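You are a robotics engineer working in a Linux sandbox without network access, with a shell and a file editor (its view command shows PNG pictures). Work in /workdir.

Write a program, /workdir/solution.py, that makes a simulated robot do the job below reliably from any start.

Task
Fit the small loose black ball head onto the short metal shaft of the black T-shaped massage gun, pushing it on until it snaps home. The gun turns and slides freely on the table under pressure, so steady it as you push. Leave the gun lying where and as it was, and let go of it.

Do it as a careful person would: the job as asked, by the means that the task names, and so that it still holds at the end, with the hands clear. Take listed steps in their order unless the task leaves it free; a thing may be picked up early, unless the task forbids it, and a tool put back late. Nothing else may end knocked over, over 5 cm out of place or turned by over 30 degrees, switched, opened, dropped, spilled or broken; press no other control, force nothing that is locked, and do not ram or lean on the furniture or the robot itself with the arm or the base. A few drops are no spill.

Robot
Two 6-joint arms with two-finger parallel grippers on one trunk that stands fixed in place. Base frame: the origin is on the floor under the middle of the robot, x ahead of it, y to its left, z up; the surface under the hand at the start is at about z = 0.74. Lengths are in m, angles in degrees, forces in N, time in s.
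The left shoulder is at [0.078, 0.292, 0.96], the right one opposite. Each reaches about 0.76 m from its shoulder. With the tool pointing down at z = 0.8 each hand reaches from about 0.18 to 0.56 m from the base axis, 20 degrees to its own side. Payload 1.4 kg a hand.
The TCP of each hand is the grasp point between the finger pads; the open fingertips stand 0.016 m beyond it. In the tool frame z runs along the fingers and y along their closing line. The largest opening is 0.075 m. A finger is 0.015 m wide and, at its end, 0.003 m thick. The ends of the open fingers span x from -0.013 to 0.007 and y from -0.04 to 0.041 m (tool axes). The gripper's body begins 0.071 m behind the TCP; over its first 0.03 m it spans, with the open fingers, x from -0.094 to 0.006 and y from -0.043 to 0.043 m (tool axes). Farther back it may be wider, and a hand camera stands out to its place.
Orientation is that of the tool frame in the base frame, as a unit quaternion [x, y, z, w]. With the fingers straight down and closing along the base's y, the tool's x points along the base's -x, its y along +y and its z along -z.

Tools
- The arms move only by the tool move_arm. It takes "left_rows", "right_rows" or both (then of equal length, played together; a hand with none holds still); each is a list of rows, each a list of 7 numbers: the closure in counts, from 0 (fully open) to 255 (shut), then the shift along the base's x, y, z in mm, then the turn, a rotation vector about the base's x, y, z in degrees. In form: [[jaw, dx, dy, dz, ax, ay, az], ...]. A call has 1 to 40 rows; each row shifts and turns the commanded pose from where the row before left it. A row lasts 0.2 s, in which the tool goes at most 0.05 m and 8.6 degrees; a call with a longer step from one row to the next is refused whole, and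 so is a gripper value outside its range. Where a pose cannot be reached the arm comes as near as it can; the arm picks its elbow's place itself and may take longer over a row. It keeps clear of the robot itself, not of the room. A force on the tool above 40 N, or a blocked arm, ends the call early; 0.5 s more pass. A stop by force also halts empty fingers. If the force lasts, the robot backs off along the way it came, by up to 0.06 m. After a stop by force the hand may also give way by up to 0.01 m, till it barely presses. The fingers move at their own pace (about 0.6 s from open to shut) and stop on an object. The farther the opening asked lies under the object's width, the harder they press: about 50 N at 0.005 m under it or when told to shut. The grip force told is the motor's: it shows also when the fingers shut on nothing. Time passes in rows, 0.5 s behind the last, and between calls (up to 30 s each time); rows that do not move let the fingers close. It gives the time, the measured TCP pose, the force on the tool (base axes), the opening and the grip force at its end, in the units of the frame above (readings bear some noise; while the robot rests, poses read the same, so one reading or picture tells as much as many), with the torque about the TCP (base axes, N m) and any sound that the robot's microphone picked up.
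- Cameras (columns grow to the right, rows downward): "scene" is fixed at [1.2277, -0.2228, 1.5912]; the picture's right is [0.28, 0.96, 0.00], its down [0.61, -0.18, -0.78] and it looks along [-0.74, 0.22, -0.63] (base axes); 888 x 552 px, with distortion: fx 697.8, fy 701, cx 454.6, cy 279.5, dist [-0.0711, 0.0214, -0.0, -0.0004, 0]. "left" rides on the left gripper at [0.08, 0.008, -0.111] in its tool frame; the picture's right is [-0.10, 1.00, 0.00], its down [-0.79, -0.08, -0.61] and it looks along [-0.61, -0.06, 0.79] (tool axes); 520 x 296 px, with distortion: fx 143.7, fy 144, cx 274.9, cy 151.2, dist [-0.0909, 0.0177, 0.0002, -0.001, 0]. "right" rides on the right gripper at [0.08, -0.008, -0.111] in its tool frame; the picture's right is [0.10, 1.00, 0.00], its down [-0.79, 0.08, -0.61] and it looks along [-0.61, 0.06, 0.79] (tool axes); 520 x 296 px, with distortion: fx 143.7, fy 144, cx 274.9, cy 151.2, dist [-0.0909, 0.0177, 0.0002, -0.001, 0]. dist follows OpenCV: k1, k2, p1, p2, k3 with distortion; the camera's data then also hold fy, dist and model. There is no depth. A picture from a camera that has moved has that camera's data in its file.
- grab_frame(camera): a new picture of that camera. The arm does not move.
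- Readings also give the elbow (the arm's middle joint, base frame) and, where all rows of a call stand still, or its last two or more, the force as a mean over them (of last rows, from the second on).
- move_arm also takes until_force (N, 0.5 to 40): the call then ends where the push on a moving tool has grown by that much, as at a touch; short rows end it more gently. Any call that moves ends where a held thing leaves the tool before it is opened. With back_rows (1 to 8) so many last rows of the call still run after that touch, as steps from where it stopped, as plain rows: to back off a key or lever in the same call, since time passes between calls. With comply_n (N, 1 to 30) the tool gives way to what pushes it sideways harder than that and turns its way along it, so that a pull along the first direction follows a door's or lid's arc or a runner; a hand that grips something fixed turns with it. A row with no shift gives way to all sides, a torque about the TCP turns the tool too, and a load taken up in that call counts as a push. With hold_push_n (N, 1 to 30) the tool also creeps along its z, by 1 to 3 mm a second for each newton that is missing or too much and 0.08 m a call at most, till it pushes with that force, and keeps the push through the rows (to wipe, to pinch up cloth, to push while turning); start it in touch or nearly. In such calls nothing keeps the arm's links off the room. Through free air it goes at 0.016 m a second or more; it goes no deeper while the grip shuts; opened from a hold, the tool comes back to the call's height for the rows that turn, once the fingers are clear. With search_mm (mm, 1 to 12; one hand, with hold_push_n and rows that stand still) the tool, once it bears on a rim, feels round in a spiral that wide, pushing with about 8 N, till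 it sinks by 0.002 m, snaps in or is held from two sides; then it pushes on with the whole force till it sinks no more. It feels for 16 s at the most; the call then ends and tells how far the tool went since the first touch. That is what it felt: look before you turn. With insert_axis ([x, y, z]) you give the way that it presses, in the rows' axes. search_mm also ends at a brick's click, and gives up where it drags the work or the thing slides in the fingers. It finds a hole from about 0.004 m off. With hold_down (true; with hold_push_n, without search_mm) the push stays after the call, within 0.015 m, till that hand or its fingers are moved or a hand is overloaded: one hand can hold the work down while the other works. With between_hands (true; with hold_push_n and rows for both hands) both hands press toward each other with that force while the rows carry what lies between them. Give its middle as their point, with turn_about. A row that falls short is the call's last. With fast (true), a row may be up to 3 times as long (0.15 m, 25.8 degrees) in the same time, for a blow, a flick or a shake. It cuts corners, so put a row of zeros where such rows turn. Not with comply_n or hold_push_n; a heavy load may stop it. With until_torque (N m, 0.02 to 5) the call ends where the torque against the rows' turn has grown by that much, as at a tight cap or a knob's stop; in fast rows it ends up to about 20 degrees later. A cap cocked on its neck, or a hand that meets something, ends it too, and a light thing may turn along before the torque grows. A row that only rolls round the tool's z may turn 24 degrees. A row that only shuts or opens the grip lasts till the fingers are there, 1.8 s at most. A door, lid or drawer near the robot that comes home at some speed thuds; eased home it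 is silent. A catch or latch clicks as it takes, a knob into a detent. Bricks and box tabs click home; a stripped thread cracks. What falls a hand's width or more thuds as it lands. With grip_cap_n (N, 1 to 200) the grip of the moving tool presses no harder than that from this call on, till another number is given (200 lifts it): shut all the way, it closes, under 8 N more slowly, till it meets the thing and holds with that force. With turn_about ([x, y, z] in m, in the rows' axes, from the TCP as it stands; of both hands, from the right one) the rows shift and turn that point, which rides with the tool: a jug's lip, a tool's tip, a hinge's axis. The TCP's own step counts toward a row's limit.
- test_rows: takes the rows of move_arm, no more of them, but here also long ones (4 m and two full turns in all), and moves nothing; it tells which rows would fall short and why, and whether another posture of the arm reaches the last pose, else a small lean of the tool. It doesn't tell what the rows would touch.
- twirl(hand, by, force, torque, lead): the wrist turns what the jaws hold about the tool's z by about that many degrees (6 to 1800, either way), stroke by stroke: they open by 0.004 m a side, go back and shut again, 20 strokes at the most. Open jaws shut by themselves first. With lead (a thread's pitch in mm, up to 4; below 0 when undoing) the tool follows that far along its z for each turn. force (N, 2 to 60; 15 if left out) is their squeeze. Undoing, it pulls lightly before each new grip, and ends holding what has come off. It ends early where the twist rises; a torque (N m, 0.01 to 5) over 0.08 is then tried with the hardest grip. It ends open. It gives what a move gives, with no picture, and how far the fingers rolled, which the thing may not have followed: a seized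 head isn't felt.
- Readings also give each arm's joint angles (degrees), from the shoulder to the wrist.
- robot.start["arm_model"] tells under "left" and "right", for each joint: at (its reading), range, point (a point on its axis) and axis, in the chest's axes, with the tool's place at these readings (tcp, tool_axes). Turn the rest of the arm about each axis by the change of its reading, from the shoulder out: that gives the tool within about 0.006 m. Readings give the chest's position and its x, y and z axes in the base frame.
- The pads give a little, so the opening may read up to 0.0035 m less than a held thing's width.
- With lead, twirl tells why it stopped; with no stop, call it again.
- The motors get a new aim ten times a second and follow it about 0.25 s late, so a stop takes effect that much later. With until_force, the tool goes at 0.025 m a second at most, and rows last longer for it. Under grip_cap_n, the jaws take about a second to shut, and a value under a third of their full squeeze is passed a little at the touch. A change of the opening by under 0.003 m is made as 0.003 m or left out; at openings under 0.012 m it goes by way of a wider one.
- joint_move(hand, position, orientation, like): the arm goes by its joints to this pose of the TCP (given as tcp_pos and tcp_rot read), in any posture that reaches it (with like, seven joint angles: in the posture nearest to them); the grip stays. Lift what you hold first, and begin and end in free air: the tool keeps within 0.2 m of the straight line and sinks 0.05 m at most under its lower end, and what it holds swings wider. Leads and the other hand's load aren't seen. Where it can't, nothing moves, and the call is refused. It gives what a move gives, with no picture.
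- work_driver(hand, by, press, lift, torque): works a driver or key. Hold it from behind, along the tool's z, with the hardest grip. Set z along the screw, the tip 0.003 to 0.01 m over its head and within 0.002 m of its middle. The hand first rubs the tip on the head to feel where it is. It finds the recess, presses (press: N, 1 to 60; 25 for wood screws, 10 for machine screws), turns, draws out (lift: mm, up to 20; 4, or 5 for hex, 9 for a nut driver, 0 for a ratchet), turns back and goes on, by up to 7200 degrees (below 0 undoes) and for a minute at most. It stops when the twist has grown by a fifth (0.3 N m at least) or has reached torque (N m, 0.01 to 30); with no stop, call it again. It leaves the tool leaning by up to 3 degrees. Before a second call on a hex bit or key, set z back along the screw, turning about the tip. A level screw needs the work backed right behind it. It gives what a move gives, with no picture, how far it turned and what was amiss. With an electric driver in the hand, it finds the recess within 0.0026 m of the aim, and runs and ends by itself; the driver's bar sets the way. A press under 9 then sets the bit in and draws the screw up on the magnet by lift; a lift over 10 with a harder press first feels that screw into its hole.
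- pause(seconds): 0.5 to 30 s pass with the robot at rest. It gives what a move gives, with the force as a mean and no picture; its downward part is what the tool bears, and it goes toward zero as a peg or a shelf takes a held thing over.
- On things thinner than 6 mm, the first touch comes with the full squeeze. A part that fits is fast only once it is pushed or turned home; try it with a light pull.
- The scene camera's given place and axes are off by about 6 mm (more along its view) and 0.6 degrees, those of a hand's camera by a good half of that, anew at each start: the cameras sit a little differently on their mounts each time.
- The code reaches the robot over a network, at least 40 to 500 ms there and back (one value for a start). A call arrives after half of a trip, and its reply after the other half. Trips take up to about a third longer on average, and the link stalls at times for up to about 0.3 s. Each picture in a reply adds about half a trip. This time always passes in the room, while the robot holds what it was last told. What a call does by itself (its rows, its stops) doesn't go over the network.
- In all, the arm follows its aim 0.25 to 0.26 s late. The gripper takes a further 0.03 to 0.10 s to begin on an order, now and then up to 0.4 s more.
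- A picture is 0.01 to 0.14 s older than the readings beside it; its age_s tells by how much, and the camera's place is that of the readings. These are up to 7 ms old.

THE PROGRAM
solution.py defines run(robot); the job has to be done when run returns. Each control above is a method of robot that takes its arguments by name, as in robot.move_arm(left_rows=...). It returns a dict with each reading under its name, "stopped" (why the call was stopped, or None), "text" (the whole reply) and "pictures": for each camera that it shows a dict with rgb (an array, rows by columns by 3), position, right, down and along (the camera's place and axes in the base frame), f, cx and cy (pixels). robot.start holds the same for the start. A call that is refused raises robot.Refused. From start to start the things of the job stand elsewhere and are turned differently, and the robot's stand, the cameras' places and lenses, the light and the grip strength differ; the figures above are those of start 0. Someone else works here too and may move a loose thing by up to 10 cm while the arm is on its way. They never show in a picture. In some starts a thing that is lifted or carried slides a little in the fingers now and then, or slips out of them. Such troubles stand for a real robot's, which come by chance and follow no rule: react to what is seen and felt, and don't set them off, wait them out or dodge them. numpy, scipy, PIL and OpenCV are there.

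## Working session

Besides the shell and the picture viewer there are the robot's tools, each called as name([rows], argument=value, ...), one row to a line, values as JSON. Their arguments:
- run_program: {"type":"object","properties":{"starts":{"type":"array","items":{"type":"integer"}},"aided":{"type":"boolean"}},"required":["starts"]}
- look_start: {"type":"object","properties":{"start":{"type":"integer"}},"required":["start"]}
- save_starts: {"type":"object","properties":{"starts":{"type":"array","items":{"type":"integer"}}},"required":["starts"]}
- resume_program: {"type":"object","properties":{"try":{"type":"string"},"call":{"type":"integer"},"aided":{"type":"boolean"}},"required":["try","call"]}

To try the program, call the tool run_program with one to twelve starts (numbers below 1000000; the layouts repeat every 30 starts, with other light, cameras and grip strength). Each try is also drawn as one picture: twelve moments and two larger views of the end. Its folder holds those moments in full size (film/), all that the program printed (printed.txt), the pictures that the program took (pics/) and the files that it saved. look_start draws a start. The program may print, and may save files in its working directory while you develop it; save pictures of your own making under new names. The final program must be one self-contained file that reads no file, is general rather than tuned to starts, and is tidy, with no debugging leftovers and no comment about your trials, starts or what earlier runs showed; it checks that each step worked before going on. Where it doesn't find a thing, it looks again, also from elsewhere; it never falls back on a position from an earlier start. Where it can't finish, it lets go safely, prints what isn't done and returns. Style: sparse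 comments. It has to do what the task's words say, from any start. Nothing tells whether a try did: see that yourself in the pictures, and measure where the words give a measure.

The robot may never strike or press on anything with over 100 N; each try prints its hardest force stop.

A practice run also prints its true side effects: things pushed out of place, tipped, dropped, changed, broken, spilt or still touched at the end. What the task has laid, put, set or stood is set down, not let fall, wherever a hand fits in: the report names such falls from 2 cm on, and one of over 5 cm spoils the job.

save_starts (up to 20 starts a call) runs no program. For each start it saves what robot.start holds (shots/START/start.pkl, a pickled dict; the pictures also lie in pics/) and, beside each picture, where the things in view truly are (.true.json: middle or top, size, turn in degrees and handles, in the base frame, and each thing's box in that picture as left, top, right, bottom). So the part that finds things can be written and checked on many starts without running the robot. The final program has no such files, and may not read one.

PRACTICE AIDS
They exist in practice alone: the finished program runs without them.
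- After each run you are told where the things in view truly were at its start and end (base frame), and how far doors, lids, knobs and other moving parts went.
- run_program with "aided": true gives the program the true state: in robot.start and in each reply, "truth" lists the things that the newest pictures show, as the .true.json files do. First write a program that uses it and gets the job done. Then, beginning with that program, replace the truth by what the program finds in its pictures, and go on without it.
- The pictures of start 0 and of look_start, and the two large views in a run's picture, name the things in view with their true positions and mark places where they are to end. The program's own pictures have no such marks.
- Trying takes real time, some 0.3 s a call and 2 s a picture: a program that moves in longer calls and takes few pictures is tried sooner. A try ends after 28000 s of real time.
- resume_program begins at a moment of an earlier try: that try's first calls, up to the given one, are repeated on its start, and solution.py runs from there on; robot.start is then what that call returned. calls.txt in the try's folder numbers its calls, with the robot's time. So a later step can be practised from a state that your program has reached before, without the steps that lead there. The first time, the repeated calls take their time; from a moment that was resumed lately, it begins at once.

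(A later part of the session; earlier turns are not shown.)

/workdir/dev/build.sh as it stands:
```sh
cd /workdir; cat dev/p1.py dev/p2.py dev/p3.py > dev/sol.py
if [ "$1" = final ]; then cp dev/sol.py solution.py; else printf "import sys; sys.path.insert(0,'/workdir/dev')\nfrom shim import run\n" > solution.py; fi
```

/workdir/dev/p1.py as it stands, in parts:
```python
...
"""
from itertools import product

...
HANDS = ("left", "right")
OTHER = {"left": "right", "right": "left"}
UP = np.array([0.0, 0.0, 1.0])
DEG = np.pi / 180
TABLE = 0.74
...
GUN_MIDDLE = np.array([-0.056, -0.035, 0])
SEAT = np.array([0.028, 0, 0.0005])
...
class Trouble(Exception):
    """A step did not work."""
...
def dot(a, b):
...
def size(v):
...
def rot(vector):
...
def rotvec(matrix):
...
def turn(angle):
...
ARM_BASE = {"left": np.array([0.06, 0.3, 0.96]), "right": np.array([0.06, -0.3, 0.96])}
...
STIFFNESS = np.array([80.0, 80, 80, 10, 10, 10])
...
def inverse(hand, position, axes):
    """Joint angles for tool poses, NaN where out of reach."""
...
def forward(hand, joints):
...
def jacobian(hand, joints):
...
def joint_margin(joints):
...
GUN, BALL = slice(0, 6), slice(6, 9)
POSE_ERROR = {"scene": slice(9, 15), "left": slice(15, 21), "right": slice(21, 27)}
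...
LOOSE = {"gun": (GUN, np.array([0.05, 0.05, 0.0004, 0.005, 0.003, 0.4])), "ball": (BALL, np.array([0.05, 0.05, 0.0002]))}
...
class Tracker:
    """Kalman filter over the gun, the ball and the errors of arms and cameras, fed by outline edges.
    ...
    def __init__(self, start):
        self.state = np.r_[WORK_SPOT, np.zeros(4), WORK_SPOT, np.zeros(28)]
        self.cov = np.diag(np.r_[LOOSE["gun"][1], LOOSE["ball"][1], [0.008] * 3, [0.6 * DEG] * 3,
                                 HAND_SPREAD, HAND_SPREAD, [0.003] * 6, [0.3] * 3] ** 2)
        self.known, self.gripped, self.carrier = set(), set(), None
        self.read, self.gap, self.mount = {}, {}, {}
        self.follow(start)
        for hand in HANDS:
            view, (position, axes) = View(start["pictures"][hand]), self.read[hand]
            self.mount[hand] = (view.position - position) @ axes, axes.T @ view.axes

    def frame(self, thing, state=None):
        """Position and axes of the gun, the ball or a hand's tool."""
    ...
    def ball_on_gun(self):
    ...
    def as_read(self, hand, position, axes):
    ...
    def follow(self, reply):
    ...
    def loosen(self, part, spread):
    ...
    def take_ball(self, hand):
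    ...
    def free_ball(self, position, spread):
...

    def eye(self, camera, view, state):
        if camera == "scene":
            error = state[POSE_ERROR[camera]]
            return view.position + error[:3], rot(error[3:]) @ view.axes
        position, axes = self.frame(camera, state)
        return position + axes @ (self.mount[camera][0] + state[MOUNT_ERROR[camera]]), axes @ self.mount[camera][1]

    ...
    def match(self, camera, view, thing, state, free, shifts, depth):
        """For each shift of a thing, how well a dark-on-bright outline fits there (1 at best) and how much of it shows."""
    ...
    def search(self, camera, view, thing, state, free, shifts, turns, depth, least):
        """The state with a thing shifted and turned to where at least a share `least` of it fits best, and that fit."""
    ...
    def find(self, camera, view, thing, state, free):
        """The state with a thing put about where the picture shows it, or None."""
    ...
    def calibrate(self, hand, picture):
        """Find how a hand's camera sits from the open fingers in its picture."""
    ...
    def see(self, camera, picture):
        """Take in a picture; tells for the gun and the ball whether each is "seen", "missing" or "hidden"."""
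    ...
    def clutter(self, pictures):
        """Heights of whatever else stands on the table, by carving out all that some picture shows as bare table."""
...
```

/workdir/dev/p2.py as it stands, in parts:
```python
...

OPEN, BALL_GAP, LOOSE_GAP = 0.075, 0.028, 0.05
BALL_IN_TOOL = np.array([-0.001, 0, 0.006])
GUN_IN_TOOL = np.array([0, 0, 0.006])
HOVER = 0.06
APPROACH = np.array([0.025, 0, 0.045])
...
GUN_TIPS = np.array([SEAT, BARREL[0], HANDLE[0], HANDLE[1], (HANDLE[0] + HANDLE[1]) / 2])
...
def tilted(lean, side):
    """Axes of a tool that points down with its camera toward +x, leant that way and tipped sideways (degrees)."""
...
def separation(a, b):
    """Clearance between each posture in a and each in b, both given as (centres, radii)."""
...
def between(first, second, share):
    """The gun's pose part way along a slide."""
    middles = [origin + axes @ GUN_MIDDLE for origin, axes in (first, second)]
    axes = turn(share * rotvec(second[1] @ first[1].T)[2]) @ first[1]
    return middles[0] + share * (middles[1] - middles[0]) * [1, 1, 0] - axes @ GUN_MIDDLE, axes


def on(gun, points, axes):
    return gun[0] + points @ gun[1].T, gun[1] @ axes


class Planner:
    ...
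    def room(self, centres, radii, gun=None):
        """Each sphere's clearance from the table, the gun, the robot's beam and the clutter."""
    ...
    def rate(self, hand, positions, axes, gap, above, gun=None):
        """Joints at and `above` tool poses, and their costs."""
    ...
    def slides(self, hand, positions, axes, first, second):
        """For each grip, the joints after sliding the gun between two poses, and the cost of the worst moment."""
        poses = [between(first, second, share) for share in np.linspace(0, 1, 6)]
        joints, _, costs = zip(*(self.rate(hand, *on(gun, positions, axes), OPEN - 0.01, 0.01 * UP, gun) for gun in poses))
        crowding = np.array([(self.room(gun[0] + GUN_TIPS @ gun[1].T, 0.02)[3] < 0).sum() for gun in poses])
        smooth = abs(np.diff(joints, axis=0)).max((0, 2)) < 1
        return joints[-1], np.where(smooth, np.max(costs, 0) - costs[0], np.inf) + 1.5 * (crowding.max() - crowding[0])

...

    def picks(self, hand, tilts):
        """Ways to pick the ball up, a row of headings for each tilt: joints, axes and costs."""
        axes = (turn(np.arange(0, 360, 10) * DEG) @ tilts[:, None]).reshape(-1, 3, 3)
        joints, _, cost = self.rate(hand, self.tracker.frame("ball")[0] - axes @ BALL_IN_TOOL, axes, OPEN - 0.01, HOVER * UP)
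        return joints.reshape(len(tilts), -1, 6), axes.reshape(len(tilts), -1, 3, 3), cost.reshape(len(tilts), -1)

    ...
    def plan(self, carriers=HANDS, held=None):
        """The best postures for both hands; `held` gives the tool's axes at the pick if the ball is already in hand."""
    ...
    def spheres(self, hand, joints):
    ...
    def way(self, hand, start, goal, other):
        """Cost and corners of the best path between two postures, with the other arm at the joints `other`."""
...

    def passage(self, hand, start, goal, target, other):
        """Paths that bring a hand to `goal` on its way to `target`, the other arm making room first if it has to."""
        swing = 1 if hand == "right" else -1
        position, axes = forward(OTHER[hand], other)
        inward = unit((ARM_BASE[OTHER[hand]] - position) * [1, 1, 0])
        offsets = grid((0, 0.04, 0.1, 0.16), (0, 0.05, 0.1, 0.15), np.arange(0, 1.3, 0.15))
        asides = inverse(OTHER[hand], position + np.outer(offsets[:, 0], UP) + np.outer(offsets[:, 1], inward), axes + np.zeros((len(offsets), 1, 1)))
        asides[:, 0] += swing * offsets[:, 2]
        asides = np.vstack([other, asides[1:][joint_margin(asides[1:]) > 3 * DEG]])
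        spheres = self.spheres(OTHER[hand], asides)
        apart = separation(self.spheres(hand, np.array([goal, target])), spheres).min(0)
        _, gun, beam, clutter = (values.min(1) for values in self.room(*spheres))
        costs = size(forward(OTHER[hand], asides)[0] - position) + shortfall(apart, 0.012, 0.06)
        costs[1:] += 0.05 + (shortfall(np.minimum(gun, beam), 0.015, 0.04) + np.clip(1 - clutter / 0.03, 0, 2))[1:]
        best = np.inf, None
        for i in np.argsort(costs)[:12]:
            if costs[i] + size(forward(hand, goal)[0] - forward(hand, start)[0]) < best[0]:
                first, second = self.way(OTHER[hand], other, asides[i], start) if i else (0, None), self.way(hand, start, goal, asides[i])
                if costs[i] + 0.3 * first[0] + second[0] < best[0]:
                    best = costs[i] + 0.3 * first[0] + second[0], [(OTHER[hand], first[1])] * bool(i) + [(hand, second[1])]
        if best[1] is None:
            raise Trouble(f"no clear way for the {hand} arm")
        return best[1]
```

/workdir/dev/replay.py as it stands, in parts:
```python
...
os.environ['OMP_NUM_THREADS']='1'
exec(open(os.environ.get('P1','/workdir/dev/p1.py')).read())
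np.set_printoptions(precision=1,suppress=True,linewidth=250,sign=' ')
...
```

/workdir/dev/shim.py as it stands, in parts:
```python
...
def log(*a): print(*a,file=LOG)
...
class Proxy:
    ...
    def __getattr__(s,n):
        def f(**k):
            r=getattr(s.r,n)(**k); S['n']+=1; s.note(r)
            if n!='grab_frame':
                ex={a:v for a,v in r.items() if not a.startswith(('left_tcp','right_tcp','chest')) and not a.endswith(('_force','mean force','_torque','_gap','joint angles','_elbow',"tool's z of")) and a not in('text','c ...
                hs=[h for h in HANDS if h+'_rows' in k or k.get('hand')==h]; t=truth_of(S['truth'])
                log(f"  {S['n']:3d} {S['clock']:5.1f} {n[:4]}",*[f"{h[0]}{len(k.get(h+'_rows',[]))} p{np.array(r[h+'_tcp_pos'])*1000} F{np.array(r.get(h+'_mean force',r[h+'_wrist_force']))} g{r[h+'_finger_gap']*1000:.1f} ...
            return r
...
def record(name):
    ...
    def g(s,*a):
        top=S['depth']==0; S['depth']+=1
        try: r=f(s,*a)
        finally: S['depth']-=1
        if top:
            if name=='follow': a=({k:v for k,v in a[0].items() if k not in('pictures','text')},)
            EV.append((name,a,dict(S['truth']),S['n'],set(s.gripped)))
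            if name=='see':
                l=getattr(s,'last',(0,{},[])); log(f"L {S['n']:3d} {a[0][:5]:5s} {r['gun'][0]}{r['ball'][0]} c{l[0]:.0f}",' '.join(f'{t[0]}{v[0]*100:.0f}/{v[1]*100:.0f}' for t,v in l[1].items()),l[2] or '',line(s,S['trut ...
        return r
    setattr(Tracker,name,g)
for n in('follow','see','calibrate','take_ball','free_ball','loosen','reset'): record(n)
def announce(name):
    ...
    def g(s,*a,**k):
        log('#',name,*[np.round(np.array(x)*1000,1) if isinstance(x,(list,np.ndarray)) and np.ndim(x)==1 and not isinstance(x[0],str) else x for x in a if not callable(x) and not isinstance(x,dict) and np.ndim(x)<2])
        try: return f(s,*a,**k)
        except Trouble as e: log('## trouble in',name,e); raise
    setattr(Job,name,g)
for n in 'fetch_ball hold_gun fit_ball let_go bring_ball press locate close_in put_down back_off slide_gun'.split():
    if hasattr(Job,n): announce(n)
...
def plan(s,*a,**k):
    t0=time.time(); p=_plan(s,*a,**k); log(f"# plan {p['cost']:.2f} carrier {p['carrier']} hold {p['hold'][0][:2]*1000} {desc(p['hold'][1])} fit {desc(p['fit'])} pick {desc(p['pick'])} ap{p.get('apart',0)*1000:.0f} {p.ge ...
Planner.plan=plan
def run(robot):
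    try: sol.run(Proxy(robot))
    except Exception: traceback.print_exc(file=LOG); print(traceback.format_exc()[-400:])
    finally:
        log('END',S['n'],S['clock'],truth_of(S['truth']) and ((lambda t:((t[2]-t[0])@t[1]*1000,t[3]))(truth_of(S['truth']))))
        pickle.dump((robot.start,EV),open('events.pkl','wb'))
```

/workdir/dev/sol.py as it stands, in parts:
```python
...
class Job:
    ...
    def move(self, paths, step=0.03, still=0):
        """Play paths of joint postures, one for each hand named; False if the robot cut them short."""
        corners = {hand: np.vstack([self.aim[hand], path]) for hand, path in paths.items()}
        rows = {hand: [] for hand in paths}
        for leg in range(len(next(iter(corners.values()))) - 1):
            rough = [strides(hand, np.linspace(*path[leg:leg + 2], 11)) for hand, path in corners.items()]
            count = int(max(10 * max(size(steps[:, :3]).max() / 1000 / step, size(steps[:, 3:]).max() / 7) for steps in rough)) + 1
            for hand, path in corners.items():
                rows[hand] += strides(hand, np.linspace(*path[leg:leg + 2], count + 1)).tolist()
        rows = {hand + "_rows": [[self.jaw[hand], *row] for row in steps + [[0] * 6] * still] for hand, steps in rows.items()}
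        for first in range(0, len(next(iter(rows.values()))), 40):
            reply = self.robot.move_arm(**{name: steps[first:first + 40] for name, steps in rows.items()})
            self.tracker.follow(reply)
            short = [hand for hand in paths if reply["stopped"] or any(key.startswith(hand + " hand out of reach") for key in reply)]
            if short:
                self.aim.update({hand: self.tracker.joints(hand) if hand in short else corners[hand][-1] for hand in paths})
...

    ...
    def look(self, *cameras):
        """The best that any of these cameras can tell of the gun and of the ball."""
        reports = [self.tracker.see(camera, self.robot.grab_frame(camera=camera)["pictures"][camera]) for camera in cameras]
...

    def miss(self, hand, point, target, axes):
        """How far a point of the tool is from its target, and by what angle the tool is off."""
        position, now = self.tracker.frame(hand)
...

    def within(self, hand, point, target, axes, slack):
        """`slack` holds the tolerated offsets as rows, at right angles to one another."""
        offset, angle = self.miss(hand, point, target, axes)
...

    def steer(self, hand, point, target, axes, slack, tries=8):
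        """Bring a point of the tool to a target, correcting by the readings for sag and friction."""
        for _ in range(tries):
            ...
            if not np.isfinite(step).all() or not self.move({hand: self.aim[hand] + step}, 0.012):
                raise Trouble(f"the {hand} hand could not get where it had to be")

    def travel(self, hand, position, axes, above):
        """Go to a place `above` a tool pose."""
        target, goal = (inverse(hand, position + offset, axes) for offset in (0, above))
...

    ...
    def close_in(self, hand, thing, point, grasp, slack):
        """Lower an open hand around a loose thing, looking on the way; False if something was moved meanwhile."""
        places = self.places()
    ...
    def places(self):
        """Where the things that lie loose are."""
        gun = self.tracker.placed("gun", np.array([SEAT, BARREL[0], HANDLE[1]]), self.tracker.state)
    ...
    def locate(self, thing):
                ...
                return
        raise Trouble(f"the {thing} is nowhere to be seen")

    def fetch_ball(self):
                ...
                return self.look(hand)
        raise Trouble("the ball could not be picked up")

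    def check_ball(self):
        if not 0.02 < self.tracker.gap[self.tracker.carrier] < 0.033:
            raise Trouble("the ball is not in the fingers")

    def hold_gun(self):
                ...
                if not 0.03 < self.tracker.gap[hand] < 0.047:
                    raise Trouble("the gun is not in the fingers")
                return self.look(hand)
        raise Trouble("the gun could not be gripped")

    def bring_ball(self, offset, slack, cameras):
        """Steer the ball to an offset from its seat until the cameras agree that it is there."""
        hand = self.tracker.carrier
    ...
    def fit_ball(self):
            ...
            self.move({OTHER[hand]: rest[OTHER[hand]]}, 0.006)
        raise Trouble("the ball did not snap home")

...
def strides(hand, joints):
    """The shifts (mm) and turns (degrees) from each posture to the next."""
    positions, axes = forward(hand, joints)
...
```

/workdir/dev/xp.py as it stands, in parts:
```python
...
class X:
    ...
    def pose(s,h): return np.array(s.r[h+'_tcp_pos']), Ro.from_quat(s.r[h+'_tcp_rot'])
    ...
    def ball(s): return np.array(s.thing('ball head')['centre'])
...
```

```bash
cd /workdir; python3 - <<'E'
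s=open('dev/p1.py').read()
s=s.replace('''    def eye(self, camera''','''    def carry_gun(self, hand, before):
        """Let the gun follow the hand that has slid it, whose frame was `before`."""
        position, axes = self.frame(hand)
        self.state[:2] = (position + axes @ before[1].T @ (self.state[:3] - before[0]))[:2]
        self.state[5] += rotvec(axes @ before[1].T)[2]
        self.loosen(GUN, [0.004, 0.004, 0.0015, 0.02, 0.02, 0.04])

    def eye(self, camera''')
open('dev/p1.py','w').write(s)

s=open('dev/p2.py').read()
s=s.replace('''    axes = turn(share * rotvec(second[1] @ first[1].T)[2]) @ first[1]
    return middles[0] + share * (middles[1] - middles[0]) * [1, 1, 0] - axes @ GUN_MIDDLE, axes
''','''    axes = rot(share * rotvec(second[1] @ first[1].T)) @ first[1]
    return middles[0] + share * (middles[1] - middles[0]) - axes @ GUN_MIDDLE, axes
''')
s=s.replace('''def on(gun, points, axes):
    return gun[0] + points @ gun[1].T, gun[1] @ axes
''','''def on(gun, points, axes=np.eye(3)):
    """Points and axes that are given in the gun's frame, in the base frame."""
    return gun[0] + points @ gun[1].T, gun[1] @ axes
''')
s=s.replace("self.room(gun[0] + GUN_TIPS @ gun[1].T, 0.02)","self.room(on(gun, GUN_TIPS)[0], 0.02)")
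s=s.replace("OPEN, BALL_GAP, LOOSE_GAP = 0.075, 0.028, 0.05","OPEN, BALL_GAP, LOOSE_GAP = 0.075, 0.035, 0.045")
s=s.replace('''    def passage(self, hand, start, goal, target, other):
        """Paths that bring a hand to `goal` on its way to `target`, the other arm making room first if it has to."""''','''    def passage(self, hand, start, goal, taken, other):
        """Paths that bring a hand to `goal`, the other arm first getting out of its way and clear of the spheres `taken`."""''')
s=s.replace("separation(self.spheres(hand, np.array([goal, target])), spheres)","separation(taken, spheres)")
open('dev/p2.py','w').write(s)
E
cat > dev/p3.py <<'E'


# ---------------------------------------------------------------- doing

SHUT = 255
# Small corrections spare the shoulder, whose friction is the greatest.
NIMBLE = np.array([1, 0, 1, 1, 1, 0.2])
# Ever firmer pushes on the ball: along the shaft, and down, without which it may sit on the shaft a little high.
PUSHES = ((3, 0), (4, 5), (7, 12), (7, 19), (7, 26))
PULL = (-1, -6)
# Where to aim beside the seat (y and z in mm) and how to tip the ball (about x and y in degrees), one attempt after another.
ATTEMPTS = [(0, 0, 0, 0), (0, 2.5, 0, 0), (2.5, 1, 0, 0), (-2.5, 1, 0, 0), (0, 1, 0, 13), (0, 1, 0, -13), (0, 1, 13, 0), (0, 1, -13, 0)]
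# Places from which a hand can look at the table, y being to its own side.
LOOKOUTS = np.array([[0.3, 0.36, 1.0], [0.42, 0.12, 0.94], [0.34, -0.02, 0.92]])
EVERY_CAMERA = (*HANDS, "scene")


def strides(hand, joints):
    """The shifts (mm) and turns (degrees) from each posture to the next."""
    positions, axes = forward(hand, joints)
    return np.c_[1000 * np.diff(positions, axis=0), rotvec(axes[1:] @ np.swapaxes(axes[:-1], 1, 2)) / DEG]


def straying(first, second):
    """How far any end of the gun differs between two poses."""
    return size(on(first, GUN_TIPS)[0] - on(second, GUN_TIPS)[0]).max()


class Arms:
    """Moves and looks, keeping the tracker up to date."""

    def __init__(self, robot):
        self.robot = robot
        self.tracker = Tracker(robot.start)
        self.aim = {hand: self.tracker.joints(hand) for hand in HANDS}
        self.jaw = {hand: 0 for hand in HANDS}
        self.holder, self.snapped = None, False
        pictures = robot.start["pictures"]
        for hand in HANDS:
            self.tracker.calibrate(hand, pictures[hand])
        for camera in ("scene", *HANDS):
            self.tracker.see(camera, pictures[camera])
        self.planner = Planner(self.tracker, self.tracker.clutter(pictures))

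    @property
    def gun(self):
        return self.tracker.frame("gun")

    def listen(self, reply):
        self.snapped |= "snap" in str(reply.get("heard", ""))
        return reply

    def move(self, paths, step=0.03, still=0):
        """Play paths of joint postures, one for each hand named; False if the robot cut them short."""
        corners = {hand: np.vstack([self.aim[hand], path]) for hand, path in paths.items()}
        if not all(np.isfinite(path).all() for path in corners.values()):
            return False
        rows = {hand: [] for hand in paths}
        for leg in range(len(next(iter(corners.values()))) - 1):
            rough = [strides(hand, np.linspace(*path[leg:leg + 2], 11)) for hand, path in corners.items()]
            count = int(max(10 * max(size(steps[:, :3]).max() / 1000 / step, size(steps[:, 3:]).max() / 7) for steps in rough)) + 1
            for hand, path in corners.items():
                rows[hand] += strides(hand, np.linspace(*path[leg:leg + 2], count + 1)).tolist()
        rows = {hand + "_rows": [[self.jaw[hand], *row] for row in steps + [[0] * 6] * still] for hand, steps in rows.items()}
        for first in range(0, len(next(iter(rows.values()))), 40):
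            reply = self.listen(self.robot.move_arm(**{name: steps[first:first + 40] for name, steps in rows.items()}))
            self.tracker.follow(reply)
            short = [hand for hand in paths if reply["stopped"] or any(key.startswith(hand + " hand out of reach") for key in reply)]
            if short:
                self.aim.update({hand: self.tracker.joints(hand) if hand in short else corners[hand][-1] for hand in paths})
                return False
        self.aim.update({hand: path[-1] for hand, path in corners.items()})
        return True

    def set_jaw(self, hand, gap):
        self.jaw[hand] = int(SHUT * (1 - gap / OPEN))
        self.move({hand: self.aim[hand]})

    def shift(self, hand, offset):
        position, axes = forward(hand, self.aim[hand])
        for share in (1, 0.7, 0.4):
            joints = inverse(hand, position + share * offset, axes)
            if joint_margin(joints) > 0:
                return self.move({hand: joints}, 0.015)

    def play(self, moves):
        for hand, path in moves:
            if path is None or not self.move({hand: path[1:]}, 0.02 if hand == self.tracker.carrier else 0.035, 1):
                raise Trouble(f"the {hand} arm did not get through")

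    def travel(self, hand, position, axes, above):
        """Go to a place `above` a tool pose."""
        goal, target = (inverse(hand, position + offset, axes) for offset in (above, 0))
        other = self.tracker.joints(OTHER[hand])
        if not np.isfinite([goal, target]).all():
            raise Trouble(f"a place is out of the {hand} hand's reach")
        if self.holder:
            self.play([(hand, self.planner.way(hand, self.aim[hand], goal, other)[1])])
        else:
            self.play(self.planner.passage(hand, self.aim[hand], goal, self.planner.spheres(hand, np.array([goal, target])), other))

    def step_aside(self, hand, postures, guns):
        """Move a hand clear of these postures of the other arm and these poses of the gun."""
        centres, radii = self.planner.spheres(OTHER[hand], postures)
        taken = np.concatenate([centres, [on(gun, GUN_TIPS)[0] for gun in guns]], 1), np.r_[radii, [0.04] * len(GUN_TIPS)]
        self.play(self.planner.passage(OTHER[hand], postures[0], postures[0], taken, self.tracker.joints(hand))[:-1])

    def miss(self, hand, point, target, axes):
        """How far a point of the tool is from its target, and by what angle the tool is off."""
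        position, now = self.tracker.frame(hand)
        return target - position - now @ point, size(rotvec(axes @ now.T))

    def within(self, hand, point, target, axes, slack):
        """`slack` holds the tolerated offsets as rows, at right angles to one another."""
        offset, angle = self.miss(hand, point, target, axes)
        return size(slack @ offset / dot(slack, slack)) < 1 and angle < 3.5 * DEG

    def steer(self, hand, point, target, axes, slack, tries=8):
        """Bring a point of the tool to a target, correcting by the readings for sag and friction."""
        for _ in range(tries):
            if self.within(hand, point, target, axes, slack) or (self.snapped and hand == self.tracker.carrier):
                return
            offset, angle = self.miss(hand, point, target, axes)
            joints = self.tracker.joints(hand)
            if size(offset) > 0.01 or angle > 3.5 * DEG:
                step = inverse(hand, *self.tracker.as_read(hand, target - axes @ point, axes)) - joints
            else:
                step = 0.85 * NIMBLE * (np.linalg.pinv(jacobian(hand, joints) * NIMBLE) @ offset)
            if not self.move({hand: self.aim[hand] + step}, 0.012):
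                raise Trouble(f"the {hand} hand could not get where it had to be")

    def look(self, *cameras):
        """The best that any of these cameras can tell of the gun and of the ball."""
        reports = [self.tracker.see(camera, self.listen(self.robot.grab_frame(camera=camera))["pictures"][camera]) for camera in cameras]
        return {thing: max((report[thing] for report in reports), key=("hidden", "missing", "seen").index) for thing in LOOSE}

    def locate(self, thing):
        """Find a loose thing, if need be all over the table and from other places."""
        if self.look("scene")[thing] == "seen" or self.look(*HANDS)[thing] == "seen":
            return
        self.tracker.known.discard(thing)
        for lookout, hand in product(LOOKOUTS, [hand for hand in HANDS if hand != self.holder]):
            with suppress(Trouble):
                self.travel(hand, lookout * [1, np.sign(ARM_BASE[hand][1]), 1], turn(np.pi) @ tilted(0, 0)[0], 0)
            if self.look("scene", hand)[thing] == "seen":
                return
        raise Trouble(f"the {thing} is nowhere to be seen")


class Job(Arms):
    def __init__(self, robot):
        super().__init__(robot)
        self.plan = None
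        self.ball_rest = self.held_axes = None  # where the ball lay, and the tool's axes as it took it
        self.gun_rest = None

    def places(self):
        """Where the things that lie loose are."""
        tips = on(self.gun, GUN_TIPS)[0]
        return np.vstack([tips, self.tracker.frame("ball")[0]]) if not self.tracker.carrier else tips

    def close_in(self, hand, thing, point, grasp, slack):
        """Lower an open hand around a loose thing, looking on the way; False if something was moved meanwhile."""
        places = self.places()
        target, axes = grasp()
        self.travel(hand, target - axes @ point, axes, HOVER * UP)
        for height, wide in ((HOVER, 8), (0.03, 4), (0, 1)):
            for again in range(8):
                if again or height < HOVER:
                    self.steer(hand, point, target + height * UP, axes, wide * slack[:, None] * axes.T)
                report = self.look(hand)
                if report["gun"] == "missing":
                    self.look("scene")
                lost = report[thing] == "missing" or (report[thing] == "hidden" and height == HOVER)
                if lost or size(self.places() - places).max() > 0.02:
                    self.shift(hand, (HOVER - height) * UP)
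                    return False
                target, axes = grasp()
                if self.within(hand, point, target + height * UP, axes, 1.3 * wide * slack[:, None] * axes.T):
                    break
        return True

    def fetch_ball(self):
        for again in range(6):
            if again:
                self.locate("ball")
            self.plan = self.planner.plan()
            hand = self.plan["carrier"]
            if self.close_in(hand, "ball", BALL_IN_TOOL, lambda: (self.tracker.frame("ball")[0], self.plan["pick"]),
                             np.array([0.002, 0.0006, 0.002])):
                self.ball_rest, self.held_axes = self.tracker.frame("ball")[0], self.tracker.frame(hand)[1]
                self.set_jaw(hand, 0)
                self.tracker.take_ball(hand)
                self.check_ball()
                self.shift(hand, HOVER * UP)
                self.check_ball()
                self.look(hand)
                return
        raise Trouble("the ball could not be picked up")

    def has_ball(self):
        return 0.02 < self.tracker.gap[self.tracker.carrier] < 0.033

    def check_ball(self):
        if not self.has_ball():
            raise Trouble("the ball is not in the fingers")

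    def hold_gun(self):
        for _ in range(6):
            self.locate("gun")
            self.plan = self.planner.plan([self.tracker.carrier], self.held_axes)
            if self.grip_gun():
                if self.plan["place"]:
                    self.slide_gun(self.plan["place"], 0.012)
                return
        raise Trouble("the gun could not be gripped")

    def grip_gun(self):
        hand, (position, axes) = OTHER[self.plan["carrier"]], self.plan["hold"]
        if not self.close_in(hand, "gun", GUN_IN_TOOL, lambda: on(self.gun, position + axes @ GUN_IN_TOOL, axes),
                             np.array([0.0025, 0.0015, 0.0025])):
            return False
        self.gun_rest = self.gun_rest or self.gun
        self.set_jaw(hand, 0)
        self.holder = hand
        self.tracker.gripped.add("gun")
        self.tracker.loosen(GUN, [0.0015, 0.0015, 0.0005, 0.005, 0.01, 0.03])
        self.check_gun()
        self.look(hand)
        return True

    def has_gun(self):
        return 0.03 < self.tracker.gap[self.holder] < 0.047

    def check_gun(self):
        if not self.has_gun():
            raise Trouble("the gun is not in the fingers")

    def slide_gun(self, place, slack):
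        """Slide the gripped gun over the table to a pose."""
        hand = self.holder
        for _ in range(6):
            gun, (position, axes) = self.gun, self.tracker.frame(hand)
            if straying(gun, place) < slack:
                return
            grip = (position - gun[0]) @ gun[1], gun[1].T @ axes
            poses = [between(gun, place, share) for share in np.linspace(0, 1, 2 + int(straying(gun, place) / 0.02))]
            path = np.array([inverse(hand, *self.tracker.as_read(hand, *on(pose, *grip))) for pose in poses])
            if joint_margin(path).min() < 0:
                raise Trouble("the gun could not be slid that far")
            self.step_aside(OTHER[hand], path, poses)
            arrived = self.move({hand: path[1:] + self.aim[hand] - path[0]}, 0.012, 1)
            self.tracker.carry_gun(hand, (position, axes))
            if not self.tracker.carrier:
                self.tracker.free_ball(on(self.gun, SEAT)[0], [0.004] * 3)
            self.check_gun()
            self.look(hand, "scene")
            if not arrived:
                raise Trouble("the gun could not be slid")

    def bring_ball(self, offset, axes, slack, cameras):
        """Steer the ball to an offset from its seat until the cameras agree that it is there."""
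        hand = self.tracker.carrier
        for _ in range(4):
            limits = np.array(slack)[:, None] * self.gun[1].T
            self.steer(hand, self.tracker.state[BALL], *on(self.gun, SEAT + offset, axes), limits, 5)
            self.check_ball()
            if not self.snapped:
                self.look(*cameras)
            if self.snapped or self.within(hand, self.tracker.state[BALL], *on(self.gun, SEAT + offset, axes), 1.4 * limits):
                return

    def press(self, rest, along, down):
        """From the postures `rest`, press the ball toward the gun and down while the holder bears against it."""
        shaft = self.gun[1][:, 0]
        loads = {self.tracker.carrier: -along * shaft - down * UP,
                 self.holder: 0.5 * along * shaft - (0.5 * abs(along) + 0.4 * max(down, -2 * down)) * UP}
        self.move({hand: rest[hand] + jacobian(hand, self.tracker.joints(hand)).T @ load / STIFFNESS for hand, load in loads.items()}, 0.008, 2)
        for hand in HANDS:
            self.tracker.loosen(POSE_ERROR[hand], [0.0007] * 3 + [0.005] * 3)
        self.tracker.loosen(GUN, [0.001, 0.001, 0.0005, 0.005, 0.01, 0.01])
        self.check_ball()

    def on_shaft(self):
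        self.look(*HANDS)
        return size(self.tracker.ball_on_gun() - SEAT) < 0.0045

    def push_home(self):
        """Push ever harder till the ball snaps; if nothing is heard, a light pull tells whether it is fast."""
        rest = dict(self.aim)
        for along, down in PUSHES:
            self.press(rest, along, down)
            if self.snapped or (down and not self.on_shaft()):
                break
        if not self.snapped:
            self.press(rest, *PULL)
            self.snapped |= self.on_shaft()
        if self.snapped:
            self.press(rest, 0, 0)
        else:
            self.move({self.holder: rest[self.holder]}, 0.008)

    def fit_ball(self):
        hand = self.tracker.carrier
        target, axes = on(self.gun, SEAT, self.plan["fit"])
        self.travel(hand, target - axes @ BALL_IN_TOOL, axes, self.gun[1] @ APPROACH)
        self.check_ball()
        self.look(*EVERY_CAMERA)
        self.bring_ball([0.02, 0, 0.022], self.plan["fit"], [0.005] * 3, [hand])
        for y, z, *tip in ATTEMPTS:
            aside, axes = np.array([0, y, z]) / 1000, rot(np.r_[tip, 0] * DEG) @ self.plan["fit"]
            if any(tip) and not self.planner.can_fit(hand, axes):
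                continue
            self.bring_ball(aside + [0.01, 0, 0.002], axes, [0.003, 0.002, 0.0025], EVERY_CAMERA)
            self.bring_ball(aside + [0.001, 0, 0], axes, [0.0018, 0.001, 0.0018], HANDS)
            if not self.snapped:
                self.push_home()
            if self.snapped:
                return
            self.check_gun()
        raise Trouble("the ball did not snap home")

    def release_ball(self):
        hand = self.tracker.carrier
        self.set_jaw(hand, LOOSE_GAP)
        self.tracker.free_ball(self.tracker.frame("ball")[0], [0.003] * 3)
        away, closing = self.gun[1] @ APPROACH, self.tracker.frame(hand)[1][:, 1]
        self.shift(hand, away - (away @ closing) * closing)
        self.look(*HANDS)

    def release_gun(self):
        hand, self.holder = self.holder, None
        self.set_jaw(hand, OPEN - 0.01)
        self.tracker.gripped.discard("gun")
        self.tracker.loosen(GUN, [0.002, 0.002, 0.001, 0.01, 0.01, 0.02])
        self.step_aside(OTHER[hand], np.array([inverse(hand, self.tracker.read[hand][0] + 0.04 * UP, self.tracker.read[hand][1])]), [self.gun])
        self.shift(hand, HOVER * UP)

    def clear_hands(self):
        for hand in HANDS:
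            with suppress(Trouble):
                self.step_aside(hand, self.tracker.joints(OTHER[hand])[None], [self.gun])

    def leave_gun(self):
        """Put the gun back as it lay, should it have left that pose, and let go of it."""
        for again in range(3):
            if self.holder or self.grip_gun():
                try:
                    self.slide_gun(self.gun_rest, 0.005)
                finally:
                    self.release_gun()
            self.clear_hands()
            self.locate("gun")
            if straying(self.gun, self.gun_rest) < 0.015:
                return
        raise Trouble("the gun does not lie as it did")

    def work(self):
        """Do whatever is still left to do."""
        if not self.snapped:
            if not self.tracker.carrier:
                if self.holder:
                    self.leave_gun()
                for thing in set(LOOSE) - self.tracker.known:
                    self.locate(thing)
                self.fetch_ball()
            if not self.holder:
                self.hold_gun()
            self.fit_ball()
        if self.tracker.carrier:
            self.release_ball()
        self.leave_gun()
        if self.look(*EVERY_CAMERA)["ball"] == "seen" and size(self.tracker.ball_on_gun() - SEAT) > 0.01:
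            self.snapped = False
            raise Trouble("the ball came off again")

    def back_off(self):
        """After trouble: note what has left the fingers and lift the hands that hold nothing down."""
        carrier = self.tracker.carrier
        if carrier and not self.has_ball():
            self.tracker.free_ball(self.tracker.frame("ball")[0], LOOSE["ball"][1])
            self.tracker.known.discard("ball")
        if self.holder and not self.has_gun():
            self.release_gun()
        for hand in HANDS:
            if hand != self.holder and not (self.snapped and hand == self.tracker.carrier):
                if hand != self.tracker.carrier:
                    self.set_jaw(hand, OPEN)
                self.shift(hand, max(TABLE + 0.08 - self.tracker.read[hand][0][2], 0) * UP)

    def put_ball_back(self):
        hand = self.tracker.carrier
        point = self.tracker.state[BALL].copy()
        self.travel(hand, self.ball_rest - self.held_axes @ point, self.held_axes, HOVER * UP)
        self.steer(hand, point, self.ball_rest, self.held_axes, 0.002 * np.eye(3))
        self.release_ball()

    def give_up(self):
        if self.tracker.carrier and self.snapped:
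            self.release_ball()
        if self.holder:
            with suppress(Trouble):
                self.leave_gun()
        if self.tracker.carrier:
            self.put_ball_back()
        self.clear_hands()


def run(robot):
    job, troubles = Job(robot), (Trouble, robot.Refused)
    for _ in range(4):
        try:
            return job.work()
        except troubles as trouble:
            reason = trouble
            with suppress(*troubles):
                job.back_off()
    with suppress(*troubles):
        job.give_up()
    print(f"Not done: {'the gun is not back in place' if job.snapped else 'the ball head is not fitted'} ({reason}).")
E
python3 - <<'E'
s=open('/workdir/dev/p1.py').read()
s=s.replace('from itertools import product','from contextlib import suppress\nfrom itertools import product')
open('/workdir/dev/p1.py','w').write(s)
s=open('/workdir/dev/p2.py').read()
s=s.replace('''    def picks(self''','''    def can_fit(self, hand, axes):
        """Whether the ball can be brought to the shaft with these axes, the other arm staying as it is."""
        gun = self.tracker.frame("gun")
        joints, _, cost = self.rate(hand, *on(gun, SEAT - axes[None] @ BALL_IN_TOOL, axes[None]), BALL_GAP, gun[1] @ [0.01, 0, 0], gun)
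        return cost[0] < np.inf and separation(self.spheres(OTHER[hand], self.tracker.joints(OTHER[hand])), self.spheres(hand, joints)) > 0.01

    def picks(self''')
open('/workdir/dev/p2.py','w').write(s)
s=open('/workdir/dev/shim.py').read()
s=s.replace("l=getattr(s,'last',(0,{},[]))","l=S.pop('last',(0,{}))").replace("l[2] or '',line","line")
s=s.replace("for n in('follow','see','calibrate','take_ball','free_ball','loosen','reset'): record(n)","""for n in('follow','see','calibrate','take_ball','free_ball','loosen','reset','carry_gun'): record(n)
_fit=Tracker.fit
def fit(s,*a):
    r=_fit(s,*a); S['last']=r[2:]; return r
Tracker.fit=fit""")
s=s.replace("'fetch_ball hold_gun fit_ball let_go bring_ball press locate close_in put_down back_off slide_gun'","'fetch_ball hold_gun fit_ball release_ball release_gun leave_gun bring_ball press locate close_in put_ball_back back_off slide_gun give_up step_aside clear_hands'")
s=s.replace("if not callable(x) and not isinstance(x,dict) and np.ndim(x)<2]","if not callable(x) and not isinstance(x,(dict,tuple)) and not (isinstance(x,list) and isinstance(x[0],tuple)) and np.ndim(x)<2]")
s=s.replace("""ap{p.get('apart',0)*1000:.0f} {p.get('tag','')} ""","""{'slide'+str(np.r_[(p['place'][0]+p['place'][1]@GUN_MIDDLE-s.tracker.state[:3])[:2]*1000,rotvec(p['place'][1]@s.tracker.frame('gun')[1].T)[2]/DEG].round().astype(int)) if p['place'] else ''} """)
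s=s.replace("""            if n!='grab_frame':""","""            if n=='grab_frame' and r.get('heard'): log('      grab !!',r['heard'])
            t=S['truth'].get('massage gun')
            if t and n!='grab_frame': GUNS.append((S['n'],*t['centre'][:2],t['yaw'],t['foot_top_z'][1]))
            if n!='grab_frame':""")
s=s.replace("EV=[];","EV=[]; GUNS=[];")
s=s.replace("""        log('END'""","""        b=S['truth'].get('ball head'); log('GUNS',GUNS); b and log('BALLZ',b['foot_top_z'])
        log('END'""")
open('/workdir/dev/shim.py','w').write(s)
E
cat > dev/sum.py <<'E'
import sys,glob,re,numpy as np,os
def vec(s,key):
    m=re.search(key+r'\[([^\]]*)\]',s); return np.array(m.group(1).split(),float) if m else None
np.set_printoptions(precision=1,suppress=True)
for pat in sys.argv[1:]:
  for d in sorted(glob.glob(f'/workdir/runs/{pat}*'),key=lambda d:(d.split('_')[0],int(d.split('start')[-1]))):
    if not os.path.exists(d+'/log.txt'): continue
    L=open(d+'/log.txt').read().split('\n'); plans=[l for l in L if l.startswith('# plan')]
    o=os.path.basename(d)[9:]+' '+(re.sub(r' pick \S+| \S+s$','',re.sub(r'\s+',' ',plans[-1][7:])).replace('carrier ','').replace('hold ','') if plans else '')+f' np{len(plans)}'
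    i=[k for k,l in enumerate(L) if re.match(r'# bring_ball \[ *1\. ',l)]
    if i:
        l=[l for l in L[:i[0]] if l.startswith('L')][-1]
        if vec(l,'true') is not None: o+=f" err{vec(l,'est')-vec(l,'true')} "+re.search(r'tilt\S*',l).group(0)
    sn=[k for k,l in enumerate(L) if 'snap' in l and '!!' in l]
    o+=f" tries{len(i)} "+('SNAP@'+[l for l in L[:sn[0]] if l.startswith('#')][-1][2:].replace('bring_ball','b')[:11] if sn else 'NOSNAP')
    G=[np.array(eval(l[5:])) for l in L if l.startswith('GUNS')]
    if G and len(G[0]):
        G=G[0]; k=[k for k,l in enumerate(L) if l.startswith('# close_in') and ' gun' in l]
        grip=[int(l.split()[0]) for l in L[k[0]:] if re.match(r' +\d+ ',l) and 29<float(re.findall(r' g([\d.]+)',l)[0])<48 and not re.search(r'[lr]\d\d+ p',l)] if k else []
        j=np.flatnonzero(G[:,0]<grip[0]) if grip else [0]; ref=G[j[max(len(j)-4,0)]]
        dd=lambda a,b:f'{np.hypot(*(a-b)[1:3])*1000:.0f}mm/{((a-b)[3]+180)%360-180:.0f}'
        o+=f" dist {dd(ref,G[0])} gun {dd(G[-1],ref)} top{G[:,4].max()*1000-782:.0f}"
    e=[l for l in L if l.startswith('END')]; z=[l[6:] for l in L if l.startswith('BALLZ')]
    o+=' '+(e[0].replace('array','')[4:] if e else 'NOEND')+(' HOME' if z and eval(z[0])[0]<=.746 and sn else '')
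    print(re.sub(r' +',' ',o).replace('[ ','['))
    for l in L:
        if l.startswith('## ') and 'trouble in' in l and l.split()[3] in('fetch_ball','hold_gun','fit_ball','leave_gun','release_ball','give_up','back_off','locate') or ('!!' in l and 'snap' not in l) or 'Error' in l: print('     ',l[:14],l[l.find('!!'):][:230] if '!!' in l else l[14:200])
E
bash dev/build.sh; python3 -c "
import sys; sys.path.insert(0,'dev'); import sol"
```

```text
(no output)
```

run_program(starts=[15,8,0], aided=true)

```text
start 15: the program ran to its end; ended at 63 s after 42 calls; force stops 0; side effects: none; picture: runs/034_start15/film.png
truly, at the start (base frame, m): massage gun middle [0.331, 0.058, 0.76], turned -55.0 degrees; ball head middle [0.37, -0.06, 0.755], turned -90.0 degrees; flat side panel middle [0.615, 0.269, 0.74], its own corners [[0.509, 0.327, 0.74], [0.507, 0.215, 0.74], [0.722, 0.211, 0.74], [0.724, 0.323, 0.74]], 100% lying open; mate cup middle [0.558, -0.217, 0.788], turned -90.0 degrees; flask cup middle [0.558, -0.315, 0.972], turned -70.0 degrees; flat side panel middle [0.676, 0.261, 0.741], its own corners [[0.572, 0.323, 0.741], [0.565, 0.212, 0.741], [0.78, 0.198, 0.74], [0.787, 0.31, 0.74]], 100% lying open; vacuum flask middle [0.558, -0.315, 0.857], turned -70.0 degrees; phone middle [0.647, -0.07, 0.79], turned -130.0 degrees; inner tier steel tube middle [0.567, 0.552, 0.951], turned -164.0 degrees; panel sleeve middle [0.566, 0.556, 0.951], turned -164.0 degrees; loose steel tube middle [0.729, 0.053, 0.745], turned -90.0 degrees; inner tier side panel middle [0.566, 0.556, 0.85], its own corners [[0.55, 0.61, 0.758], [0.582, 0.502, 0.758], [0.582, 0.502, 0.942], [0.55, 0.61, 0.942]], 5% lying open
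truly, at the end (base frame, m): massage gun middle [0.419, 0.076, 0.76], turned -57.0 degrees; ball head middle [0.368, -0.055, 0.754], turned -95.0 degrees; mate cup middle [0.558, -0.217, 0.788], turned -90.0 degrees; flat side panel middle [0.615, 0.269, 0.74], its own corners [[0.509, 0.327, 0.74], [0.507, 0.215, 0.74], [0.722, 0.211, 0.74], [0.724, 0.323, 0.74]], 100% lying open; phone middle [0.647, -0.07, 0.79], turned -130.0 degrees; vacuum flask middle [0.558, -0.315, 0.857], turned -70.0 degrees; flat side panel middle [0.676, 0.261, 0.741], its own corners [[0.572, 0.323, 0.741], [0.565, 0.212, 0.741], [0.78, 0.198, 0.74], [0.787, 0.31, 0.74]], 100% lying open; flask cup middle [0.558, -0.315, 0.972], turned -70.0 degrees; carton lid middle [0.733, -0.138, 0.795], turned to -0.0 degrees (shut 0.0, open 170.0); green carton middle [0.733, -0.138, 0.767], turned -130.0 degrees; loose steel tube middle [0.729, 0.053, 0.745], turned -90.0 degrees; loose steel tube middle [0.741, 0.028, 0.745], turned -92.0 degrees; black case middle [0.695, -0.316, 0.767], turned -130.0 degrees; loose steel tube middle [0.775, 0.008, 0.745], turned -92.0 degrees; loose steel tube middle [0.77, 0.04, 0.745], turned -92.0 degrees
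truly, parts that move: carton lid turns from 0 (shut) to 170 (open) degrees: -0 at the start, -0 to -0 on the way, -0 at the end
Not done: the ball head is not fitted (a place is out of the right hand's reach).

start 8: the program ran to its end; ended at 147 s after 147 calls; force stops 0; side effects: none; picture: runs/034_start8/film.png
truly, at the start (base frame, m): massage gun middle [0.57, 0.1, 0.76], turned -109.0 degrees; ball head middle [0.42, -0.06, 0.755], turned -90.0 degrees; flat side panel middle [0.665, 0.269, 0.74], its own corners [[0.559, 0.327, 0.74], [0.557, 0.215, 0.74], [0.772, 0.211, 0.74], [0.774, 0.323, 0.74]], 100% lying open; mate cup middle [0.608, -0.217, 0.788], turned -90.0 degrees; flask cup middle [0.608, -0.315, 0.972], turned -70.0 degrees; vacuum flask middle [0.608, -0.315, 0.857], turned -70.0 degrees; flat side panel middle [0.726, 0.261, 0.741], its own corners [[0.622, 0.323, 0.741], [0.615, 0.212, 0.741], [0.83, 0.198, 0.74], [0.837, 0.31, 0.74]], 100% lying open; phone middle [0.697, -0.07, 0.79], turned -130.0 degrees
truly, at the end (base frame, m): massage gun middle [0.511, 0.069, 0.76], turned -116.0 degrees; ball head middle [0.519, -0.018, 0.754], turned -96.0 degrees; mate cup middle [0.609, -0.227, 0.788], turned -74.0 degrees; phone middle [0.697, -0.07, 0.79], turned -130.0 degrees; vacuum flask middle [0.608, -0.315, 0.857], turned -70.0 degrees; carton lid middle [0.783, -0.138, 0.795], turned to -0.0 degrees (shut 0.0, open 170.0); green carton middle [0.783, -0.138, 0.767], turned -130.0 degrees; flask cup middle [0.608, -0.315, 0.972], turned -70.0 degrees; pen middle [0.6, -0.41, 0.745], turned -30.0 degrees; black case middle [0.745, -0.316, 0.767], turned -130.0 degrees; flat side panel middle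 [0.665, 0.269, 0.74], its own corners [[0.559, 0.327, 0.74], [0.557, 0.215, 0.74], [0.772, 0.211, 0.74], [0.774, 0.323, 0.74]], 100% lying open; loose steel tube middle [0.791, 0.028, 0.745], turned -92.0 degrees; loose steel tube middle [0.779, 0.053, 0.745], turned -90.0 degrees; loose steel tube middle [0.825, 0.008, 0.745], turned -92.0 degrees; instruction leaflet middle [0.846, -0.236, 0.794], its own corners [[0.881, -0.109, 0.804], [0.728, -0.294, 0.806], [0.813, -0.363, 0.8], [0.963, -0.178, 0.779]], 100% lying open; loose steel tube middle [0.82, 0.04, 0.745], turned -92.0 degrees
truly, parts that move: carton lid turns from 0 (shut) to 170 (open) degrees: -0 at the start, -0 to -0 on the way, -0 at the end

start 0: the program ran to its end; ended at 61 s after 51 calls; force stops 0; side effects: none; picture: runs/034_start0/film.png
truly, at the start (base frame, m): massage gun middle [0.517, 0.164, 0.76], turned 27.0 degrees; ball head middle [0.47, -0.11, 0.755], turned -90.0 degrees; mate cup middle [0.658, -0.267, 0.788], turned -90.0 degrees; phone middle [0.747, -0.12, 0.79], turned -130.0 degrees; flask cup middle [0.658, -0.365, 0.972], turned -70.0 degrees
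truly, at the end (base frame, m): massage gun middle [0.518, 0.165, 0.76], turned 27.0 degrees; ball head middle [0.468, -0.117, 0.754], turned -85.0 degrees; mate cup middle [0.658, -0.267, 0.788], turned -90.0 degrees; phone middle [0.747, -0.12, 0.79], turned -130.0 degrees; vacuum flask middle [0.658, -0.365, 0.857], turned -70.0 degrees; flat side panel middle [0.715, 0.219, 0.74], its own corners [[0.609, 0.277, 0.74], [0.607, 0.165, 0.74], [0.822, 0.161, 0.74], [0.824, 0.273, 0.74]], 100% lying open; inner tier side panel middle [0.666, 0.506, 0.85], its own corners [[0.65, 0.56, 0.758], [0.682, 0.452, 0.758], [0.682, 0.452, 0.942], [0.65, 0.56, 0.942]], 5% lying open; flask cup middle [0.658, -0.365, 0.972], turned -70.0 degrees; carton lid middle [0.833, -0.188, 0.795], turned to -0.0 degrees (shut 0.0, open 170.0); inner tier steel tube middle [0.667, 0.502, 0.951], turned -164.0 degrees; inner tier steel tube middle [0.667, 0.502, 0.748], turned -164.0 degrees; panel sleeve middle [0.666, 0.506, 0.951], turned -164.0 degrees; panel sleeve middle [0.666, 0.506, 0.748], turned -164.0 degrees; flat side panel middle [0.776, 0.211, 0.741], its own corners [[0.672, 0.273, 0.741], [0.665, 0.162, 0.741], [0.88, 0.148, 0.74], [0.887, 0.26, 0.74]], 100% lying open; loose steel tube middle [0.829, 0.003, 0.745], turned -90.0 degrees; loose steel tube middle [0.841, -0.022, 0.745], turned -92.0 degrees
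truly, parts that move: carton lid turns from 0 (shut) to 170 (open) degrees: -0 at the start, -0 to -0 on the way, -0 at the end
Not done: the ball head is not fitted (a place is out of the right hand's reach).
```

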